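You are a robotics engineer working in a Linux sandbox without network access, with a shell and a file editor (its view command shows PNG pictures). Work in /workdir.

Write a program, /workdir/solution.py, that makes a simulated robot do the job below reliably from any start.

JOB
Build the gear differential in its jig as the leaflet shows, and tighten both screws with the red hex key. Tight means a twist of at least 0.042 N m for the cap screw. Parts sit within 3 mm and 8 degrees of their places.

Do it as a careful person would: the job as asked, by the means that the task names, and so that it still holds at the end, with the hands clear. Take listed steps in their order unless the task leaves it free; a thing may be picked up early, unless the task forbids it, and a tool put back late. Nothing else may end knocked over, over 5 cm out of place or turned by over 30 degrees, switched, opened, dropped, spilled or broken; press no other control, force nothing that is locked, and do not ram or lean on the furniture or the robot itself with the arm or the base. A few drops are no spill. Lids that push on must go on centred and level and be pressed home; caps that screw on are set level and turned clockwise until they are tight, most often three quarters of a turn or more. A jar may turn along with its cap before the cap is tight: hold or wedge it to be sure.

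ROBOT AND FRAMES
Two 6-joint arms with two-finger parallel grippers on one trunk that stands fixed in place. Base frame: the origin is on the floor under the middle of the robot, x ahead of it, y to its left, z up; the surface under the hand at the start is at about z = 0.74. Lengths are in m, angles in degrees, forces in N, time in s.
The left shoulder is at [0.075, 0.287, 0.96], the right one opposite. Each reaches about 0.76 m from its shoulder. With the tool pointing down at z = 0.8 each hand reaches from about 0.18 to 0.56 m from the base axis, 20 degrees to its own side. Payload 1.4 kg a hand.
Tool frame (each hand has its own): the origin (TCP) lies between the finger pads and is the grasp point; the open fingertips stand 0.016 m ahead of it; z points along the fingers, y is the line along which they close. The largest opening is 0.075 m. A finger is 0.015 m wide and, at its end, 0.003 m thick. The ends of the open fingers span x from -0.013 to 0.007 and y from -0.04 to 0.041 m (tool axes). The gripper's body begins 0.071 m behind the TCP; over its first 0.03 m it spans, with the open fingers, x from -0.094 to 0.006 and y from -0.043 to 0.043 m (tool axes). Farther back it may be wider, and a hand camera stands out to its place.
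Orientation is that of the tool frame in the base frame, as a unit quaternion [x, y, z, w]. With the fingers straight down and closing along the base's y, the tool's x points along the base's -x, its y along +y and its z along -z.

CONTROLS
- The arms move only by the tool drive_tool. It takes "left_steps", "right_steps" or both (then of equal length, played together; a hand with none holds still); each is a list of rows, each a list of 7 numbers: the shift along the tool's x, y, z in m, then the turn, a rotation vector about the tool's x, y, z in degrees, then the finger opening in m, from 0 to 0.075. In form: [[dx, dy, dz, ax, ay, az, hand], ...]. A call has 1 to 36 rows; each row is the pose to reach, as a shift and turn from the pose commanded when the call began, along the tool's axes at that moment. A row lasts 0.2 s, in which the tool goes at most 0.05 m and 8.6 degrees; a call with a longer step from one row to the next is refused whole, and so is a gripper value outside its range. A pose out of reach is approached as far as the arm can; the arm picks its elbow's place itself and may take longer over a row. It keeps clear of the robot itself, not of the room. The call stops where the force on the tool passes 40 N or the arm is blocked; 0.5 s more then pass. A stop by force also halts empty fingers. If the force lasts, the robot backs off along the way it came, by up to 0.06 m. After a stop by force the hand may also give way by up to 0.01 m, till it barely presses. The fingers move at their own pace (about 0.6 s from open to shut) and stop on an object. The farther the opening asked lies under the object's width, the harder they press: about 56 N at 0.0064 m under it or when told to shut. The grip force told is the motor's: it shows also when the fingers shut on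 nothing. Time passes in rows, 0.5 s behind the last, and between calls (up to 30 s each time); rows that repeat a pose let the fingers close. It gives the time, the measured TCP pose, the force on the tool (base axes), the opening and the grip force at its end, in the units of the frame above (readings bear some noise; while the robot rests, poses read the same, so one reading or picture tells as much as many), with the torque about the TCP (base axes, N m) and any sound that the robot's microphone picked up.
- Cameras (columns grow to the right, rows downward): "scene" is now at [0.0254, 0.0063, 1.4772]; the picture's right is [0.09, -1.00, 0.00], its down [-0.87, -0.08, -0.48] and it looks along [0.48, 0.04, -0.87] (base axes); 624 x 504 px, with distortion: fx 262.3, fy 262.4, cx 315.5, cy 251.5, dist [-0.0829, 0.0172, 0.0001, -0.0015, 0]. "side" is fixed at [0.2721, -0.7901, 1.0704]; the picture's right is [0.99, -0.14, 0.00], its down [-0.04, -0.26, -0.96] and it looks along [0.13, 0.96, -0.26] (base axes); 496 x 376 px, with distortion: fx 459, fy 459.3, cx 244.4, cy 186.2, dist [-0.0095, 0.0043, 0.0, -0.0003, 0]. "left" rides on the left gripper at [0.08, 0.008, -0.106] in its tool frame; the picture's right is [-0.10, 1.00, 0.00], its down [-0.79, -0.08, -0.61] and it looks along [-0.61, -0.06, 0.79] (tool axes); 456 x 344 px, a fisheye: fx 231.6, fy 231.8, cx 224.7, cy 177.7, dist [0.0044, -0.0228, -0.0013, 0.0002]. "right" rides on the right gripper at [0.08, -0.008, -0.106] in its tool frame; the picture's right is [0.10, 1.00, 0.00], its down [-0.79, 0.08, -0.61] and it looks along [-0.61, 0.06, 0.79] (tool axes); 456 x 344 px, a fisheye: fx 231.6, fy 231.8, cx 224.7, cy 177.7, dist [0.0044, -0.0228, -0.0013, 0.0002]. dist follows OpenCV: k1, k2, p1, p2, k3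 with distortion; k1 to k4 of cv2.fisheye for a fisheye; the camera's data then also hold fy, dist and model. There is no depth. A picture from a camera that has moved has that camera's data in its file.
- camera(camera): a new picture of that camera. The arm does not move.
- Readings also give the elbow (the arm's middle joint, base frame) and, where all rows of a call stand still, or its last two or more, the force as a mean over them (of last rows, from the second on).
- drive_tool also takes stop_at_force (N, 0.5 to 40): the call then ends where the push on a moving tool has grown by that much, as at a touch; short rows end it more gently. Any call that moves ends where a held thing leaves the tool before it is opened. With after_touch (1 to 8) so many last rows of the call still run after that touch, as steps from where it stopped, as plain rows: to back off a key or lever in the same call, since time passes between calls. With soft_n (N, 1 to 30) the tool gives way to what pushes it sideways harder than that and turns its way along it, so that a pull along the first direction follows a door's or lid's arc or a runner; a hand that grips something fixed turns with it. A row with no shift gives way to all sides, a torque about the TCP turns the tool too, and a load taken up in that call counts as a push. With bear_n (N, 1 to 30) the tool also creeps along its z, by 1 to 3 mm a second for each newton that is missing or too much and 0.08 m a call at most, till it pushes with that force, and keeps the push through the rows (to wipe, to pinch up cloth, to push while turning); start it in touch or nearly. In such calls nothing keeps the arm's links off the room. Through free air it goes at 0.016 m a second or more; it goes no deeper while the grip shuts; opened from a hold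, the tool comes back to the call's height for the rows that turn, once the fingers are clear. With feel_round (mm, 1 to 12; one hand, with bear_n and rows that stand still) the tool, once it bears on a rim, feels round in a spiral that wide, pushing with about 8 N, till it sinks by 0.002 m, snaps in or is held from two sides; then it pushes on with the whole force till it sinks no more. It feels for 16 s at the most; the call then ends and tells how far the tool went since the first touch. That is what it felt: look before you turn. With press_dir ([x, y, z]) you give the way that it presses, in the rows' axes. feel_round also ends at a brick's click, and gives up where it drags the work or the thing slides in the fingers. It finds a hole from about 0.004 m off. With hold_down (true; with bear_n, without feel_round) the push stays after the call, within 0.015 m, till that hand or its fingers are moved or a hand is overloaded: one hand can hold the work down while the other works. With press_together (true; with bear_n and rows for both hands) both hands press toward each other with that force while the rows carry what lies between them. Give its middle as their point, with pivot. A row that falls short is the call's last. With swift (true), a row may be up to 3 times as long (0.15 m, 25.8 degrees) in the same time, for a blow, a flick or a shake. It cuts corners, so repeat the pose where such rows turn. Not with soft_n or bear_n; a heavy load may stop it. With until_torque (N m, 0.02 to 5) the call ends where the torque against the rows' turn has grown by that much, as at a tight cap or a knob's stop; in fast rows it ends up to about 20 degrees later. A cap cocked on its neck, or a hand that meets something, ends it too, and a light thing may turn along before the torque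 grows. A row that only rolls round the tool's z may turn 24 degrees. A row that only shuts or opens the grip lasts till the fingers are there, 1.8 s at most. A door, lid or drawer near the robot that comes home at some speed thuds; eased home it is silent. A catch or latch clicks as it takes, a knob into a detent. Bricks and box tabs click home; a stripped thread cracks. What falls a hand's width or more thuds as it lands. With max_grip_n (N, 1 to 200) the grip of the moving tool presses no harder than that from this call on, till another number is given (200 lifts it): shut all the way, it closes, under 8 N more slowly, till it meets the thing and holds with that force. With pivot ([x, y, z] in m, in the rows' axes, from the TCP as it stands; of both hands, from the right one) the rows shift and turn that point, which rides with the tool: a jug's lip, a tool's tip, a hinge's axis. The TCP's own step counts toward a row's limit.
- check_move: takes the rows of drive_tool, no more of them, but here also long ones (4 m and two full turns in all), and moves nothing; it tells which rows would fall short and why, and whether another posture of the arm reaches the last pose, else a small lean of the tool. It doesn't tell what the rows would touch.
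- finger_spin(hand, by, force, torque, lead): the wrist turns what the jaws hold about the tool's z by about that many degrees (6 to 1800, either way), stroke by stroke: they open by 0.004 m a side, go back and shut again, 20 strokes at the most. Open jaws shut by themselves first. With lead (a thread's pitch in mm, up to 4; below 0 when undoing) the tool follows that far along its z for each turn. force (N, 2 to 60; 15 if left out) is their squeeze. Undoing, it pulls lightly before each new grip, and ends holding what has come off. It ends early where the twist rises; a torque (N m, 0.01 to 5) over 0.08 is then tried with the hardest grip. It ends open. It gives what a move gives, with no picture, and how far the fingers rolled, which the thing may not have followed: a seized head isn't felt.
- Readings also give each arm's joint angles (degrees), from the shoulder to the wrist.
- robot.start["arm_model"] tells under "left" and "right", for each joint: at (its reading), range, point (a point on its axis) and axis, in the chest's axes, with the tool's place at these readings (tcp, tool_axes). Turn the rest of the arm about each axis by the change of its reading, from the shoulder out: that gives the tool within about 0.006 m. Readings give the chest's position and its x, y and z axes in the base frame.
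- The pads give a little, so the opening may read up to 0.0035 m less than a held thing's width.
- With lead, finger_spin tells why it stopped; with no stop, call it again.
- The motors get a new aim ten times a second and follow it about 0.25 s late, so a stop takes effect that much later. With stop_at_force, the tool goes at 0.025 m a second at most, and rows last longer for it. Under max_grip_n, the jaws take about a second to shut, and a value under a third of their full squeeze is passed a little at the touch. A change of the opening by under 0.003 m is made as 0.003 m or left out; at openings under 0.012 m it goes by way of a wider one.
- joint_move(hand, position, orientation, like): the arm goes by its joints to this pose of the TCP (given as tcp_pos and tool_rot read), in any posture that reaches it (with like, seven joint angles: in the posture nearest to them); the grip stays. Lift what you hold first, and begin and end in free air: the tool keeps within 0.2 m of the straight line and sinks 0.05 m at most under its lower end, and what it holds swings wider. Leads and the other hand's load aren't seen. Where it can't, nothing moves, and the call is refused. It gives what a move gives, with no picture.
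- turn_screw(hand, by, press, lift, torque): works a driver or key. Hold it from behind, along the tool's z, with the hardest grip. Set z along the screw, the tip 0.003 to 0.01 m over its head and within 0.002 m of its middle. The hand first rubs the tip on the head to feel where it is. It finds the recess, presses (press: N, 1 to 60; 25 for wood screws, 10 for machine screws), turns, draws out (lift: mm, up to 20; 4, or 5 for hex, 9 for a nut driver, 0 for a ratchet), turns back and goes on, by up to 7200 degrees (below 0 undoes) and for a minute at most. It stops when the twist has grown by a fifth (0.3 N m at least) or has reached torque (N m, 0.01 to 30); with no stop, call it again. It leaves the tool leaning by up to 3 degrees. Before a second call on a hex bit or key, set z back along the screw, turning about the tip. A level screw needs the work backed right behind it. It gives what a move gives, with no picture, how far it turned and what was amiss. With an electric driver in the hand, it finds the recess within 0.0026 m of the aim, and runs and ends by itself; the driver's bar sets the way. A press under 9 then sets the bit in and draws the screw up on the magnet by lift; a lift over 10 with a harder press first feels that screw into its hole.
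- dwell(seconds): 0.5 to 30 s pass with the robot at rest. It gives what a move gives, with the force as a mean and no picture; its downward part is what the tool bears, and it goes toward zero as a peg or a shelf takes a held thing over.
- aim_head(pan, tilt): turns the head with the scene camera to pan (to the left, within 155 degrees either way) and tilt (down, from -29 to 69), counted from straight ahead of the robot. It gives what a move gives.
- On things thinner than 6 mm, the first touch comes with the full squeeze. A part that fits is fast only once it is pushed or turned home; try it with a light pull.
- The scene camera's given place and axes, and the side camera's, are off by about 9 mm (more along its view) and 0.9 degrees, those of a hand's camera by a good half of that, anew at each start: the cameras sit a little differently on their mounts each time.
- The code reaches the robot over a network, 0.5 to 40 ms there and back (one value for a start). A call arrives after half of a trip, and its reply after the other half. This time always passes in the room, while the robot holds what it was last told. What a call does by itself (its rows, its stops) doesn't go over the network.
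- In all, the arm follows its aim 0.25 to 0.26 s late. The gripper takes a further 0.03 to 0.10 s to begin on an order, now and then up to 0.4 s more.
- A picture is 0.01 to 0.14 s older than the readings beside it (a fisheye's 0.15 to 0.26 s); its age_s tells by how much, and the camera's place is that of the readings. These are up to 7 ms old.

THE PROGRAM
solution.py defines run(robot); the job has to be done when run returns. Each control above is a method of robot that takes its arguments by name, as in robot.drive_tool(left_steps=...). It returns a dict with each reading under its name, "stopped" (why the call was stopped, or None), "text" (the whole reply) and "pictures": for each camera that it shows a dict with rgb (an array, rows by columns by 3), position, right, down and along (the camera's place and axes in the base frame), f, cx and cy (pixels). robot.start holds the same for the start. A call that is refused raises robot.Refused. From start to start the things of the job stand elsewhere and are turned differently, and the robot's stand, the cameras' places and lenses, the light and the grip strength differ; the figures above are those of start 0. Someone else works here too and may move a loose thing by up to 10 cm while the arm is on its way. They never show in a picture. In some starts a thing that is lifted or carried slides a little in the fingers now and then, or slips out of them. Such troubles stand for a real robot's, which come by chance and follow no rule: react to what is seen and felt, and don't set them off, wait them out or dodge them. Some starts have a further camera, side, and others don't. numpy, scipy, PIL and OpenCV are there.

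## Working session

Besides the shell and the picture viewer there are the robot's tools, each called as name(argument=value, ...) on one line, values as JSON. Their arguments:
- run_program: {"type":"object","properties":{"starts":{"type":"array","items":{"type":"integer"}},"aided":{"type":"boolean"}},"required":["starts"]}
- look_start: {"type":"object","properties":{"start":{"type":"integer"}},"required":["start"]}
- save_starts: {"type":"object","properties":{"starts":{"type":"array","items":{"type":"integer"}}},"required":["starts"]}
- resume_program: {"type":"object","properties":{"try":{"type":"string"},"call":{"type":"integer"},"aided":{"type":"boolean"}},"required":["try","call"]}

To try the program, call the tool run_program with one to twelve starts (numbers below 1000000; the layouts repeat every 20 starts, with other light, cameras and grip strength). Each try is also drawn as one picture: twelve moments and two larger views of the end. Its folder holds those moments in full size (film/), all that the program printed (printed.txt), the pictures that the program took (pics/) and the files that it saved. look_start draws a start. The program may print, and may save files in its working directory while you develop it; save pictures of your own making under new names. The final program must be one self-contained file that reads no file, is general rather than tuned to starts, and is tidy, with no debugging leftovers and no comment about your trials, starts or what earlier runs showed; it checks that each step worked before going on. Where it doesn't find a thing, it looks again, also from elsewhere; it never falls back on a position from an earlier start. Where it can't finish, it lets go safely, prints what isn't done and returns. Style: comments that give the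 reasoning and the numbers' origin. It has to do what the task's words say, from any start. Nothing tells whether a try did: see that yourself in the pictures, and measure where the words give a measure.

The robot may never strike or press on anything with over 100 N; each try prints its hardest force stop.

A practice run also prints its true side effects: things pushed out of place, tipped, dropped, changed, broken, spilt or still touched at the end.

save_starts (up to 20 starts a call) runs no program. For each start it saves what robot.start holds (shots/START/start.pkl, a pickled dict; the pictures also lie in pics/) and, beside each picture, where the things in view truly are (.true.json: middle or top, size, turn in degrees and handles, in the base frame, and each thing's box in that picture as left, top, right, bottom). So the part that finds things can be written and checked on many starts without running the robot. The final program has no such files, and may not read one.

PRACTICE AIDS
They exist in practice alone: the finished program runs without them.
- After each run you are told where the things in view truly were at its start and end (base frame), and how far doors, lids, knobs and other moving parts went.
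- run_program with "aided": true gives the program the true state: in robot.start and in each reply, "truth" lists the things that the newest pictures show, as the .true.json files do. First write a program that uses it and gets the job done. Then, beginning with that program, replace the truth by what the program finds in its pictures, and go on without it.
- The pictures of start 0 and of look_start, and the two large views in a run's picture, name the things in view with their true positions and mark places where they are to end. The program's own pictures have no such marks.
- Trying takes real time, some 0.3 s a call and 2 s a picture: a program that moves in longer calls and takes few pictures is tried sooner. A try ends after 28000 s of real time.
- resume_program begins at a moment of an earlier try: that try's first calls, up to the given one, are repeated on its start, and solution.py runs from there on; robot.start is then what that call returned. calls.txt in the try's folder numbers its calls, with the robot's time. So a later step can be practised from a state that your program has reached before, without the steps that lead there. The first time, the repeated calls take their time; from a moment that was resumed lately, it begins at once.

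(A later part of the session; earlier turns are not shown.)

run_program(starts=[22,23,24,26,27,29,31,32,33,35,37,38], aided=true)

```text
start 22: the program ran to its end; ended at 48 s after 29 calls; force stops 0; side effects: none; picture: runs/012_start22/film.png
truly, at the start (base frame, m): differential case middle [0.256, 0.288, 0.762], turned 46.0 degrees; sun gear middle [0.347, 0.262, 0.767], turned 3.0 degrees; planet cross middle [0.399, 0.151, 0.758], turned 133.0 degrees; sun gear middle [0.4, 0.225, 0.767], turned -94.0 degrees; gasket middle [0.316, -0.203, 0.758], turned -88.0 degrees; ring gear middle [0.431, -0.202, 0.758], turned 43.0 degrees; hub bearing middle [0.305, -0.273, 0.76], turned -88.0 degrees; drive cup middle [0.236, 0.177, 0.748], turned -96.0 degrees; cap screw middle [0.378, -0.14, 0.749], turned -110.0 degrees; cap screw middle [0.319, -0.322, 0.757], turned 89.0 degrees; red hex key middle [0.419, -0.293, 0.795], turned -88.0 degrees; flange board middle [0.362, -0.246, 0.762], turned -88.0 degrees; differential jig middle [0.355, -0.03, 0.761], turned -90.0 degrees; gear board middle [0.342, 0.174, 0.759], turned -94.0 degrees; differential leaflet middle [0.658, -0.021, 0.873], turned -85.0 degrees
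truly, at the end (base frame, m): differential case middle [0.256, 0.288, 0.762], turned 46.0 degrees; sun gear middle [0.347, 0.262, 0.767], turned 3.0 degrees; planet cross middle [0.399, 0.151, 0.758], turned 133.0 degrees; sun gear middle [0.4, 0.225, 0.767], turned -94.0 degrees; gasket middle [0.316, -0.203, 0.758], turned -88.0 degrees; ring gear middle [0.431, -0.202, 0.758], turned 43.0 degrees; hub bearing middle [0.305, -0.273, 0.76], turned -88.0 degrees; drive cup middle [0.236, 0.177, 0.748], turned -96.0 degrees; cap screw middle [0.378, -0.14, 0.749], turned -110.0 degrees; cap screw middle [0.319, -0.322, 0.757], turned 89.0 degrees; red hex key middle [0.419, -0.293, 0.795], turned -88.0 degrees; flange board middle [0.362, -0.246, 0.762], turned -88.0 degrees; gear board middle [0.342, 0.174, 0.759], turned -94.0 degrees

start 23: the program ran to its end; ended at 48 s after 29 calls; force stops 0; side effects: none; picture: runs/012_start23/film.png
truly, at the start (base frame, m): differential case middle [0.3, 0.126, 0.77], turned -84.0 degrees; sun gear middle [0.355, 0.226, 0.767], turned 13.0 degrees; planet cross middle [0.421, 0.083, 0.755], turned 15.0 degrees; sun gear middle [0.416, 0.23, 0.767], turned -78.0 degrees; gasket middle [0.321, -0.171, 0.758], turned -95.0 degrees; ring gear middle [0.461, -0.141, 0.756], turned 44.0 degrees; hub bearing middle [0.302, -0.24, 0.76], turned -95.0 degrees; drive cup middle [0.373, 0.162, 0.759], turned 102.0 degrees; cap screw middle [0.421, -0.343, 0.749], turned 178.0 degrees; cap screw middle [0.285, -0.352, 0.749], turned 102.0 degrees; red hex key middle [0.413, -0.272, 0.795], turned -95.0 degrees; flange board middle [0.362, -0.22, 0.762], turned -95.0 degrees; differential jig middle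 [0.355, -0.03, 0.761], turned -90.0 degrees; gear board middle [0.374, 0.165, 0.759], turned -78.0 degrees; differential leaflet middle [0.681, -0.066, 0.873], turned -91.0 degrees
truly, at the end (base frame, m): differential case middle [0.3, 0.126, 0.77], turned -84.0 degrees; sun gear middle [0.355, 0.226, 0.767], turned 13.0 degrees; planet cross middle [0.421, 0.083, 0.755], turned 15.0 degrees; sun gear middle [0.416, 0.23, 0.767], turned -78.0 degrees; gasket middle [0.321, -0.171, 0.758], turned -95.0 degrees; ring gear middle [0.461, -0.141, 0.756], turned 44.0 degrees; hub bearing middle [0.302, -0.24, 0.76], turned -95.0 degrees; drive cup middle [0.373, 0.162, 0.759], turned 102.0 degrees; cap screw middle [0.421, -0.343, 0.749], turned 178.0 degrees; cap screw middle [0.285, -0.352, 0.749], turned 102.0 degrees; red hex key middle [0.413, -0.272, 0.795], turned -95.0 degrees; flange board middle [0.362, -0.22, 0.762], turned -95.0 degrees; gear board middle [0.374, 0.165, 0.759], turned -78.0 degrees

start 24: the program ran to its end; ended at 49 s after 29 calls; force stops 0; side effects: none; picture: runs/012_start24/film.png
truly, at the start (base frame, m): differential case middle [0.435, 0.044, 0.766], turned 11.0 degrees; sun gear middle [0.466, 0.32, 0.759], turned -108.0 degrees; planet cross middle [0.546, 0.165, 0.755], turned -80.0 degrees; sun gear middle [0.548, 0.23, 0.767], turned -90.0 degrees; gasket middle [0.444, -0.2, 0.758], turned -89.0 degrees; ring gear middle [0.565, -0.153, 0.758], turned -15.0 degrees; hub bearing middle [0.432, -0.27, 0.76], turned -89.0 degrees; drive cup middle [0.386, 0.223, 0.748], turned 90.0 degrees; cap screw middle [0.45, -0.157, 0.757], turned 169.0 degrees; cap screw middle [0.514, -0.363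, 0.749], turned -110.0 degrees; red hex key middle [0.545, -0.292, 0.795], turned -89.0 degrees; flange board middle [0.49, -0.244, 0.762], turned -89.0 degrees; differential jig middle [0.505, -0.03, 0.761], turned -90.0 degrees; gear board middle [0.493, 0.175, 0.759], turned -90.0 degrees
truly, at the end (base frame, m): differential case middle [0.435, 0.044, 0.766], turned 11.0 degrees; sun gear middle [0.466, 0.32, 0.759], turned -108.0 degrees; planet cross middle [0.546, 0.165, 0.755], turned -80.0 degrees; sun gear middle [0.548, 0.23, 0.767], turned -90.0 degrees; gasket middle [0.444, -0.2, 0.758], turned -89.0 degrees; ring gear middle [0.565, -0.153, 0.758], turned -15.0 degrees; hub bearing middle [0.432, -0.27, 0.76], turned -89.0 degrees; drive cup middle [0.386, 0.223, 0.748], turned 90.0 degrees; cap screw middle [0.45, -0.157, 0.757], turned 169.0 degrees; cap screw middle [0.514, -0.363, 0.749], turned -110.0 degrees; red hex key middle [0.545, -0.292, 0.795], turned -89.0 degrees; flange board middle [0.49, -0.244, 0.762], turned -89.0 degrees; gear board middle [0.493, 0.175, 0.759], turned -90.0 degrees

start 26: the program ran to its end; ended at 50 s after 29 calls; force stops 0; side effects: none; picture: runs/012_start26/film.png
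truly, at the start (base frame, m): differential case middle [0.421, 0.207, 0.766], turned -177.0 degrees; sun gear middle [0.435, 0.484, 0.759], turned -30.0 degrees; planet cross middle [0.414, 0.356, 0.755], turned 26.0 degrees; sun gear middle [0.499, 0.377, 0.767], turned -92.0 degrees; gasket middle [0.416, -0.052, 0.758], turned -93.0 degrees; ring gear middle [0.555, -0.064, 0.758], turned -60.0 degrees; hub bearing middle [0.399, -0.122, 0.76], turned -93.0 degrees; drive cup middle [0.518, 0.431, 0.748], turned -5.0 degrees; gear board middle [0.442, 0.324, 0.759], turned -92.0 degrees; differential jig middle [0.455, 0.12, 0.761], turned -90.0 degrees; towel tray middle [0.375, -0.695, 0.755], turned -90.0 degrees; red hex key middle [0.511, -0.151, 0.795], turned -93.0 degrees; flange board middle [0.458, -0.1, 0.762], turned -93.0 degrees
truly, at the end (base frame, m): differential case middle [0.421, 0.207, 0.766], turned -177.0 degrees; sun gear middle [0.435, 0.484, 0.759], turned -30.0 degrees; planet cross middle [0.414, 0.356, 0.755], turned 26.0 degrees; sun gear middle [0.499, 0.377, 0.767], turned -92.0 degrees; gasket middle [0.416, -0.052, 0.758], turned -93.0 degrees; ring gear middle [0.555, -0.064, 0.758], turned -60.0 degrees; hub bearing middle [0.399, -0.122, 0.76], turned -93.0 degrees; drive cup middle [0.518, 0.431, 0.748], turned -5.0 degrees; gear board middle [0.442, 0.324, 0.759], turned -92.0 degrees; towel tray middle [0.375, -0.695, 0.755], turned -90.0 degrees; red hex key middle [0.511, -0.151, 0.795], turned -93.0 degrees; differential jig middle [0.455, 0.12, 0.761], turned -90.0 degrees; flange board middle [0.458, -0.1, 0.762], turned -93.0 degrees

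start 27: the program ran to its end; ended at 48 s after 29 calls; force stops 0; side effects: none; picture: runs/012_start27/film.png
truly, at the start (base frame, m): differential case middle [0.239, 0.197, 0.764], turned -162.0 degrees; sun gear middle [0.373, 0.369, 0.759], turned -118.0 degrees; planet cross middle [0.395, 0.163, 0.757], turned -175.0 degrees; sun gear middle [0.41, 0.285, 0.767], turned -90.0 degrees; gasket middle [0.333, -0.148, 0.758], turned -90.0 degrees; ring gear middle [0.459, -0.157, 0.758], turned 7.0 degrees; hub bearing middle [0.32, -0.218, 0.76], turned -90.0 degrees; drive cup middle [0.319, 0.217, 0.759], turned 0.0 degrees; cap screw middle [0.246, -0.165, 0.749], turned -29.0 degrees; cap screw middle [0.323, -0.339, 0.749], turned -88.0 degrees; red hex key middle [0.433, -0.241, 0.795], turned -90.0 degrees; differential jig middle [0.355, 0.02, 0.761], turned -90.0 degrees; gear board middle [0.355, 0.23, 0.759], turned -90.0 degrees; flange board middle [0.378, -0.193, 0.762], turned -90.0 degrees; differential leaflet middle [0.657, 0.118, 0.873], turned -100.0 degrees
truly, at the end (base frame, m): differential case middle [0.239, 0.197, 0.764], turned -162.0 degrees; sun gear middle [0.373, 0.369, 0.759], turned -118.0 degrees; planet cross middle [0.395, 0.163, 0.757], turned -175.0 degrees; sun gear middle [0.41, 0.285, 0.767], turned -90.0 degrees; gasket middle [0.333, -0.148, 0.758], turned -90.0 degrees; ring gear middle [0.459, -0.157, 0.758], turned 7.0 degrees; hub bearing middle [0.32, -0.218, 0.76], turned -90.0 degrees; drive cup middle [0.319, 0.217, 0.759], turned 0.0 degrees; red hex key middle [0.433, -0.241, 0.795], turned -90.0 degrees; gear board middle [0.355, 0.23, 0.759], turned -90.0 degrees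; flange board middle [0.378, -0.193, 0.762], turned -90.0 degrees; towel tray middle [0.275, -0.795, 0.755], turned -90.0 degrees

start 29: the program ran to its end; ended at 49 s after 29 calls; force stops 0; side effects: none; picture: runs/012_start29/film.png
truly, at the start (base frame, m): differential case middle [0.451, 0.243, 0.77], turned 177.0 degrees; sun gear middle [0.429, 0.459, 0.759], turned 26.0 degrees; planet cross middle [0.546, 0.288, 0.751], turned 134.0 degrees; sun gear middle [0.515, 0.363, 0.767], turned -98.0 degrees; gasket middle [0.409, -0.062, 0.758], turned -82.0 degrees; ring gear middle [0.553, -0.008, 0.756], turned 63.0 degrees; hub bearing middle [0.406, -0.133, 0.76], turned -82.0 degrees; drive cup middle [0.501, 0.434, 0.751], turned 112.0 degrees; cap screw middle [0.407, -0.187, 0.757], turned -10.0 degrees; differential jig middle [0.455, 0.12, 0.761], turned -90.0 degrees; gear board middle [0.453, 0.317, 0.759], turned -98.0 degrees; towel tray middle [0.375, -0.695, 0.755], turned -90.0 degrees; flange board middle [0.46, -0.101, 0.762], turned -82.0 degrees; red hex key middle [0.521, -0.141, 0.795], turned -82.0 degrees; differential leaflet middle [0.735, 0.198, 0.873], turned -84.0 degrees
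truly, at the end (base frame, m): differential case middle [0.451, 0.243, 0.77], turned 177.0 degrees; sun gear middle [0.429, 0.459, 0.759], turned 26.0 degrees; planet cross middle [0.546, 0.288, 0.751], turned 134.0 degrees; sun gear middle [0.515, 0.363, 0.767], turned -98.0 degrees; gasket middle [0.409, -0.062, 0.758], turned -82.0 degrees; ring gear middle [0.553, -0.008, 0.756], turned 63.0 degrees; hub bearing middle [0.406, -0.133, 0.76], turned -82.0 degrees; drive cup middle [0.501, 0.434, 0.751], turned 112.0 degrees; gear board middle [0.453, 0.317, 0.759], turned -98.0 degrees; towel tray middle [0.375, -0.695, 0.755], turned -90.0 degrees; red hex key middle [0.521, -0.141, 0.795], turned -82.0 degrees; differential jig middle [0.455, 0.12, 0.761], turned -90.0 degrees; flange board middle [0.46, -0.101, 0.762], turned -82.0 degrees

start 31: the program ran to its end; ended at 48 s after 29 calls; force stops 0; side effects: none; picture: runs/012_start31/film.png
truly, at the start (base frame, m): differential case middle [0.302, 0.193, 0.77], turned 41.0 degrees; sun gear middle [0.311, 0.279, 0.759], turned 84.0 degrees; planet cross middle [0.386, 0.173, 0.755], turned 20.0 degrees; sun gear middle [0.41, 0.235, 0.767], turned -90.0 degrees; gasket middle [0.321, -0.2, 0.758], turned -89.0 degrees; ring gear middle [0.459, -0.165, 0.757], turned 76.0 degrees; hub bearing middle [0.309, -0.27, 0.76], turned -89.0 degrees; drive cup middle [0.323, 0.072, 0.748], turned -179.0 degrees; red hex key middle [0.422, -0.291, 0.795], turned -89.0 degrees; flange board middle [0.367, -0.244, 0.762], turned -89.0 degrees; differential jig middle [0.355, -0.03, 0.761], turned -90.0 degrees; gear board middle [0.355, 0.18, 0.759], turned -90.0 degrees; differential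 leaflet middle [0.68, -0.005, 0.873], turned -106.0 degrees
truly, at the end (base frame, m): differential case middle [0.302, 0.193, 0.77], turned 41.0 degrees; sun gear middle [0.311, 0.279, 0.759], turned 84.0 degrees; planet cross middle [0.386, 0.173, 0.755], turned 20.0 degrees; sun gear middle [0.41, 0.235, 0.767], turned -90.0 degrees; gasket middle [0.321, -0.2, 0.758], turned -89.0 degrees; ring gear middle [0.459, -0.165, 0.757], turned 76.0 degrees; hub bearing middle [0.309, -0.27, 0.76], turned -89.0 degrees; drive cup middle [0.323, 0.072, 0.748], turned -179.0 degrees; red hex key middle [0.422, -0.291, 0.795], turned -89.0 degrees; flange board middle [0.367, -0.244, 0.762], turned -89.0 degrees; gear board middle [0.355, 0.18, 0.759], turned -90.0 degrees

start 32: the program ran to its end; ended at 50 s after 29 calls; force stops 0; side effects: none; picture: runs/012_start32/film.png
truly, at the start (base frame, m): differential case middle [0.339, 0.074, 0.77], turned 24.0 degrees; sun gear middle [0.395, 0.23, 0.75], turned -179.0 degrees; planet cross middle [0.504, 0.03, 0.751], turned 136.0 degrees; sun gear middle [0.473, 0.173, 0.767], turned -93.0 degrees; gasket middle [0.36, -0.245, 0.758], turned -90.0 degrees; ring gear middle [0.307, -0.395, 0.755], turned -133.0 degrees; hub bearing middle [0.347, -0.315, 0.76], turned -90.0 degrees; drive cup middle [0.459, 0.239, 0.751], turned -111.0 degrees; cap screw middle [0.511, -0.317, 0.749], turned -53.0 degrees; cap screw middle [0.392, -0.408, 0.749], turned -157.0 degrees; red hex key middle [0.46, -0.338, 0.795], turned -90.0 degrees; flange board middle [0.405, -0.29, 0.762], turned -90.0 degrees; differential jig middle [0.405, -0.08, 0.761], turned -90.0 degrees; gear board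 middle [0.415, 0.121, 0.759], turned -93.0 degrees; differential leaflet middle [0.725, -0.153, 0.873], turned -72.0 degrees
truly, at the end (base frame, m): differential case middle [0.339, 0.074, 0.77], turned 24.0 degrees; sun gear middle [0.395, 0.23, 0.75], turned -179.0 degrees; planet cross middle [0.504, 0.03, 0.751], turned 136.0 degrees; sun gear middle [0.473, 0.173, 0.767], turned -93.0 degrees; gasket middle [0.36, -0.245, 0.758], turned -90.0 degrees; ring gear middle [0.307, -0.395, 0.755], turned -133.0 degrees; hub bearing middle [0.347, -0.315, 0.76], turned -90.0 degrees; drive cup middle [0.459, 0.239, 0.751], turned -111.0 degrees; cap screw middle [0.511, -0.317, 0.749], turned -53.0 degrees; cap screw middle [0.392, -0.408, 0.749], turned -157.0 degrees; red hex key middle [0.46, -0.338, 0.795], turned -90.0 degrees; flange board middle [0.405, -0.29, 0.762], turned -90.0 degrees; gear board middle [0.415, 0.121, 0.759], turned -93.0 degrees; differential jig middle [0.405, -0.08, 0.761], turned -90.0 degrees

start 33: the program crashed; ended at 1 s after 2 calls; force stops 0; side effects: none; picture: runs/012_start33/film.png
truly, at the start (base frame, m): differential case middle [0.229, 0.267, 0.762], turned -95.0 degrees; sun gear middle [0.321, 0.251, 0.767], turned -110.0 degrees; planet cross middle [0.381, 0.085, 0.751], turned 65.0 degrees; sun gear middle [0.401, 0.233, 0.767], turned -92.0 degrees; gasket middle [0.291, -0.18, 0.758], turned -88.0 degrees; ring gear middle [0.397, -0.141, 0.758], turned -78.0 degrees; hub bearing middle [0.281, -0.251, 0.76], turned -88.0 degrees; drive cup middle [0.458, 0.278, 0.751], turned -44.0 degrees; cap screw middle [0.265, -0.316, 0.757], turned -145.0 degrees; red hex key middle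 [0.395, -0.269, 0.795], turned -88.0 degrees; differential jig middle [0.355, -0.03, 0.761], turned -90.0 degrees; flange board middle [0.338, -0.224, 0.762], turned -88.0 degrees; gear board middle [0.345, 0.179, 0.759], turned -92.0 degrees; differential leaflet middle [0.651, -0.046, 0.873], turned -103.0 degrees
truly, at the end (base frame, m): differential case middle [0.229, 0.267, 0.762], turned -95.0 degrees; sun gear middle [0.321, 0.251, 0.767], turned -110.0 degrees; planet cross middle [0.381, 0.085, 0.751], turned 65.0 degrees; sun gear middle [0.401, 0.233, 0.767], turned -92.0 degrees; gasket middle [0.291, -0.18, 0.758], turned -88.0 degrees; ring gear middle [0.397, -0.141, 0.758], turned -78.0 degrees; hub bearing middle [0.281, -0.251, 0.76], turned -88.0 degrees; drive cup middle [0.458, 0.278, 0.751], turned -44.0 degrees; cap screw middle [0.265, -0.316, 0.757], turned -145.0 degrees; red hex key middle [0.395, -0.269, 0.795], turned -88.0 degrees; differential jig middle [0.355, -0.03, 0.761], turned -90.0 degrees; flange board middle [0.338, -0.224, 0.762], turned -88.0 degrees; gear board middle [0.345, 0.179, 0.759], turned -92.0 degrees; differential leaflet middle [0.651, -0.046, 0.873], turned -103.0 degrees
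Traceback (most recent call last):
  File "solution.py", line 1393, in run
    for h in c.hands: c.park(h)
                      ~~~~~~^^^
  File "solution.py", line 1140, in park
    self.travel(hand, pointing([0.25, math.copysign(0.42, hand.chain.base[1]), 0.98]))
    ~~~~~~~~~~~^^^^^^^^^^^^^^^^^^^^^^^^^^^^^^^^^^^^^^^^^^^^^^^^^^^^^^^^^^^^^^^^^^^^^^^
  File "solution.py", line 1137, in travel
    hand.glide(None if q is None else self.route(hand, q), 0.03 if self.world.held(hand) else 0.04)
    ~~~~~~~~~~^^^^^^^^^^^^^^^^^^^^^^^^^^^^^^^^^^^^^^^^^^^^^^^^^^^^^^^^^^^^^^^^^^^^^^^^^^^^^^^^^^^^^
  File "solution.py", line 940, in glide
    reply = self.play(commands + commands[-1:] * 2 + [path[-1]])
  File "solution.py", line 906, in play
    reply = self.call("drive_tool", **{self.name + "_steps": np.array(rows).tolist()}, **options)
  File "solution.py", line 878, in call
    reply = getattr(self.robot, control)(**arguments)
  File "solution.py", line 1281, in f
    try: r=getattr(s.r,name)(**k)
           ~~~~~~~~~~~~~~~~~^^^^^
Refused: 0.0751 is not a number from 0 to 0.075

start 35: the program ran to its end; ended at 49 s after 29 calls; force stops 0; side effects: none; picture: runs/012_start35/film.png
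truly, at the start (base frame, m): differential case middle [0.214, 0.202, 0.766], turned -94.0 degrees; sun gear middle [0.325, 0.289, 0.749], turned 14.0 degrees; planet cross middle [0.425, 0.082, 0.751], turned 116.0 degrees; sun gear middle [0.41, 0.235, 0.767], turned -90.0 degrees; gasket middle [0.321, -0.193, 0.758], turned -90.0 degrees; ring gear middle [0.431, -0.164, 0.758], turned 40.0 degrees; hub bearing middle [0.308, -0.263, 0.76], turned -90.0 degrees; drive cup middle [0.386, 0.195, 0.759], turned 178.0 degrees; cap screw middle [0.256, -0.197, 0.749], turned -100.0 degrees; differential jig middle [0.355, -0.03, 0.761], turned -90.0 degrees; red hex key middle [0.421, -0.285, 0.795], turned -90.0 degrees; gear board middle [0.355, 0.18, 0.759], turned -90.0 degrees; flange board middle [0.366, -0.237, 0.762], turned -90.0 degrees; differential leaflet middle [0.669, 0.015, 0.873], turned -97.0 degrees
truly, at the end (base frame, m): differential case middle [0.214, 0.202, 0.766], turned -94.0 degrees; sun gear middle [0.325, 0.289, 0.749], turned 14.0 degrees; planet cross middle [0.425, 0.082, 0.751], turned 116.0 degrees; sun gear middle [0.41, 0.235, 0.767], turned -90.0 degrees; gasket middle [0.321, -0.193, 0.758], turned -90.0 degrees; ring gear middle [0.431, -0.164, 0.758], turned 40.0 degrees; hub bearing middle [0.308, -0.263, 0.76], turned -90.0 degrees; drive cup middle [0.386, 0.195, 0.759], turned 178.0 degrees; red hex key middle [0.421, -0.285, 0.795], turned -90.0 degrees; flange board middle [0.366, -0.237, 0.762], turned -90.0 degrees; gear board middle [0.355, 0.18, 0.759], turned -90.0 degrees

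start 37: the program ran to its end; ended at 49 s after 29 calls; force stops 0; side effects: none; picture: runs/012_start37/film.png
truly, at the start (base frame, m): differential case middle [0.239, 0.16, 0.764], turned -159.0 degrees; sun gear middle [0.281, 0.382, 0.759], turned 119.0 degrees; planet cross middle [0.46, 0.183, 0.749], turned 4.0 degrees; sun gear middle [0.41, 0.285, 0.767], turned -90.0 degrees; gasket middle [0.31, -0.145, 0.758], turned -90.0 degrees; ring gear middle [0.383, -0.086, 0.756], turned -4.0 degrees; hub bearing middle [0.297, -0.215, 0.76], turned -90.0 degrees; drive cup middle [0.322, 0.148, 0.759], turned -165.0 degrees; red hex key middle [0.41, -0.238, 0.795], turned -90.0 degrees; flange board middle [0.355, -0.19, 0.762], turned -90.0 degrees; differential jig middle [0.355, 0.02, 0.761], turned -90.0 degrees; gear board middle [0.355, 0.23, 0.759], turned -90.0 degrees; differential leaflet middle [0.635, -0.021, 0.873], turned -94.0 degrees
truly, at the end (base frame, m): differential case middle [0.239, 0.16, 0.764], turned -159.0 degrees; sun gear middle [0.281, 0.382, 0.759], turned 119.0 degrees; planet cross middle [0.46, 0.183, 0.749], turned 4.0 degrees; sun gear middle [0.41, 0.285, 0.767], turned -90.0 degrees; gasket middle [0.31, -0.145, 0.758], turned -90.0 degrees; ring gear middle [0.383, -0.086, 0.756], turned -4.0 degrees; hub bearing middle [0.297, -0.215, 0.76], turned -90.0 degrees; drive cup middle [0.322, 0.148, 0.759], turned -165.0 degrees; red hex key middle [0.41, -0.238, 0.795], turned -90.0 degrees; gear board middle [0.355, 0.23, 0.759], turned -90.0 degrees; flange board middle [0.355, -0.19, 0.762], turned -90.0 degrees; towel tray middle [0.275, -0.795, 0.755], turned -90.0 degrees

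start 38: the program crashed; ended at 1 s after 2 calls; force stops 0; side effects: none; picture: runs/012_start38/film.png
truly, at the start (base frame, m): differential case middle [0.455, 0.051, 0.767], turned -175.0 degrees; sun gear middle [0.501, 0.231, 0.767], turned -167.0 degrees; planet cross middle [0.612, 0.137, 0.748], turned -29.0 degrees; sun gear middle [0.56, 0.235, 0.767], turned -90.0 degrees; gasket middle [0.41, -0.182, 0.758], turned -89.0 degrees; ring gear middle [0.527, -0.171, 0.758], turned -116.0 degrees; hub bearing middle [0.398, -0.252, 0.76], turned -89.0 degrees; drive cup middle [0.554, 0.103, 0.759], turned -158.0 degrees; cap screw middle [0.587, -0.287, 0.749], turned -13.0 degrees; cap screw middle [0.443, -0.308, 0.757], turned -104.0 degrees; red hex key middle [0.512, -0.273, 0.795], turned -89.0 degrees; flange board middle [0.456, -0.226, 0.762], turned -89.0 degrees; differential jig middle [0.505, -0.03, 0.761], turned -90.0 degrees; gear board middle [0.505, 0.18, 0.759], turned -90.0 degrees
truly, at the end (base frame, m): differential case middle [0.455, 0.051, 0.767], turned -175.0 degrees; sun gear middle [0.501, 0.231, 0.767], turned -167.0 degrees; planet cross middle [0.612, 0.137, 0.748], turned -29.0 degrees; sun gear middle [0.56, 0.235, 0.767], turned -90.0 degrees; gasket middle [0.41, -0.182, 0.758], turned -89.0 degrees; ring gear middle [0.527, -0.171, 0.758], turned -116.0 degrees; hub bearing middle [0.398, -0.252, 0.76], turned -89.0 degrees; drive cup middle [0.554, 0.103, 0.759], turned -158.0 degrees; cap screw middle [0.587, -0.287, 0.749], turned -13.0 degrees; cap screw middle [0.443, -0.308, 0.757], turned -104.0 degrees; red hex key middle [0.512, -0.273, 0.795], turned -89.0 degrees; flange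 board middle [0.456, -0.226, 0.762], turned -89.0 degrees; differential jig middle [0.505, -0.03, 0.761], turned -90.0 degrees; gear board middle [0.505, 0.18, 0.759], turned -90.0 degrees
Traceback (most recent call last):
  File "solution.py", line 1393, in run
    for h in c.hands: c.park(h)
                      ~~~~~~^^^
  File "solution.py", line 1140, in park
    self.travel(hand, pointing([0.25, math.copysign(0.42, hand.chain.base[1]), 0.98]))
    ~~~~~~~~~~~^^^^^^^^^^^^^^^^^^^^^^^^^^^^^^^^^^^^^^^^^^^^^^^^^^^^^^^^^^^^^^^^^^^^^^^
  File "solution.py", line 1137, in travel
    hand.glide(None if q is None else self.route(hand, q), 0.03 if self.world.held(hand) else 0.04)
    ~~~~~~~~~~^^^^^^^^^^^^^^^^^^^^^^^^^^^^^^^^^^^^^^^^^^^^^^^^^^^^^^^^^^^^^^^^^^^^^^^^^^^^^^^^^^^^^
  File "solution.py", line 940, in glide
    reply = self.play(commands + commands[-1:] * 2 + [path[-1]])
  File "solution.py", line 906, in play
    reply = self.call("drive_tool", **{self.name + "_steps": np.array(rows).tolist()}, **options)
  File "solution.py", line 878, in call
    reply = getattr(self.robot, control)(**arguments)
  File "solution.py", line 1281, in f
    try: r=getattr(s.r,name)(**k)
           ~~~~~~~~~~~~~~~~~^^^^^
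Refused: 0.0751 is not a number from 0 to 0.075
```

```bash
cd /workdir && ls -la && wc -l src/*.py && cat build.sh pr.sh
```

```text
total 270196
drwxr-xr-x 10 agent agent     4096 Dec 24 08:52 .
drwxr-xr-x 22 root  root      4096 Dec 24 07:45 ..
drwxr-xr-x  2 agent agent     4096 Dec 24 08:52 __pycache__
-rw-r--r--  1 agent agent     3499 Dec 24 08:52 aid.py
-rwxr-xr-x  1 agent agent      242 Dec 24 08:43 build.sh
-rw-r--r--  1 agent agent     1448 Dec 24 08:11 exp1.py
-rw-r--r--  1 agent agent     2352 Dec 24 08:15 exp2.py
-rw-r--r--  1 agent agent     1978 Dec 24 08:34 exp3.py
-rw-r--r--  1 agent agent     1216 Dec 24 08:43 exp4.py
-rw-r--r--  1 agent agent     1298 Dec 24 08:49 exp5.py
-rw-r--r--  1 agent agent      660 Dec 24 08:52 exp6.py
-rw-r--r--  1 agent agent     2021 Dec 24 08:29 geo.json
-rw-r--r--  1 agent agent 92144137 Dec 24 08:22 geo1.pkl
-rw-r--r--  1 agent agent 92148137 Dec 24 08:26 geo2.pkl
-rw-r--r--  1 agent agent 92148137 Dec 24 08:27 geo3.pkl
-rw-r--r--  1 agent agent     3239 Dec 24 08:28 geofit.py
-rw-r--r--  1 agent agent     1094 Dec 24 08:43 lib.py
-rw-r--r--  1 agent agent      791 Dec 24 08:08 mont.py
drwxr-xr-x  2 agent agent     4096 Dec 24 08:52 old
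drwxr-xr-x  2 agent agent     4096 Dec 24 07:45 pics
-rwxr-xr-x  1 agent agent      212 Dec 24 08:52 pr.sh
drwxr-xr-x 25 agent agent     4096 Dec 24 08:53 runs
drwxr-xr-x 22 agent agent     4096 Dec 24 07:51 shots
-rw-r--r--  1 agent agent     1398 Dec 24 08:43 show.py
-rw-r--r--  1 agent agent    70181 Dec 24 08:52 solution.py
drwxr-xr-x  2 agent agent     4096 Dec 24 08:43 src
drwxr-xr-x  3 agent agent     4096 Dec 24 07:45 start0
-rw-r--r--  1 agent agent      528 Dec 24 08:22 t1.py
-rw-r--r--  1 agent agent      605 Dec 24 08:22 t2.py
-rw-r--r--  1 agent agent     2688 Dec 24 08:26 t3.py
-rw-r--r--  1 agent agent     1833 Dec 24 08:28 t4.py
-rw-r--r--  1 agent agent     1622 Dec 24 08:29 t5.py
-rw-r--r--  1 agent agent      615 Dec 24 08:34 t6.py
-rw-r--r--  1 agent agent      584 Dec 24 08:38 t7.py
-rw-r--r--  1 agent agent     1257 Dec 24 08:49 t8.py
-rw-r--r--  1 agent agent      924 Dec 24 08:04 tr.py
-rw-r--r--  1 agent agent      313 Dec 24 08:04 up.py
drwxr-xr-x  2 agent agent     4096 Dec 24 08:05 view
  138 src/a_base.py
  203 src/b_shape.py
   68 src/c_models.py
  222 src/d_view.py
   75 src/dev.py
  209 src/e_world.py
  149 src/f_motion.py
  171 src/g_cell.py
   98 src/i_handle.py
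 1333 total
Pictures right after a move are STALE (arm still moving): need ~0.4-0.5 s extra hold/dwell. Link-vs-motor backlash only ~+-0.1deg. Pulses (1 row, amp 1.4-2x band, from centred cmd) give 0.1-0.5deg steps (slope ~0.45); azimuth needs static edge drive. Dither leaves 0.1-0.5deg.
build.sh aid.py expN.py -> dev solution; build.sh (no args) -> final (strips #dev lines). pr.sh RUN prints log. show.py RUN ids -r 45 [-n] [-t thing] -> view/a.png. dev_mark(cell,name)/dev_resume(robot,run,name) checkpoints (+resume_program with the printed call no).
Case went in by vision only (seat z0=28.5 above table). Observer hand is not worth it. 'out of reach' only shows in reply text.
#!/bin/bash
# build.sh exp.py : dev build ; build.sh : final build
cd /workdir
if [ -n "$1" ]; then cat src/[a-z]_*.py src/dev.py "$@" > solution.py
else cat src/[a-z]_*.py | grep -v '#dev' > solution.py; fi
python3 -m py_compile solution.py
#!/bin/bash
# pr.sh [run] : printed.txt without landmark scores
R=$(ls -d /workdir/runs/$1* | tail -1); echo $R
sed -E 's/(jig|gear board|flange board) [0-9.]+(\||$)//g; s/  +/ /g' $R/out.txt | cut -c1-${W:-260}
```

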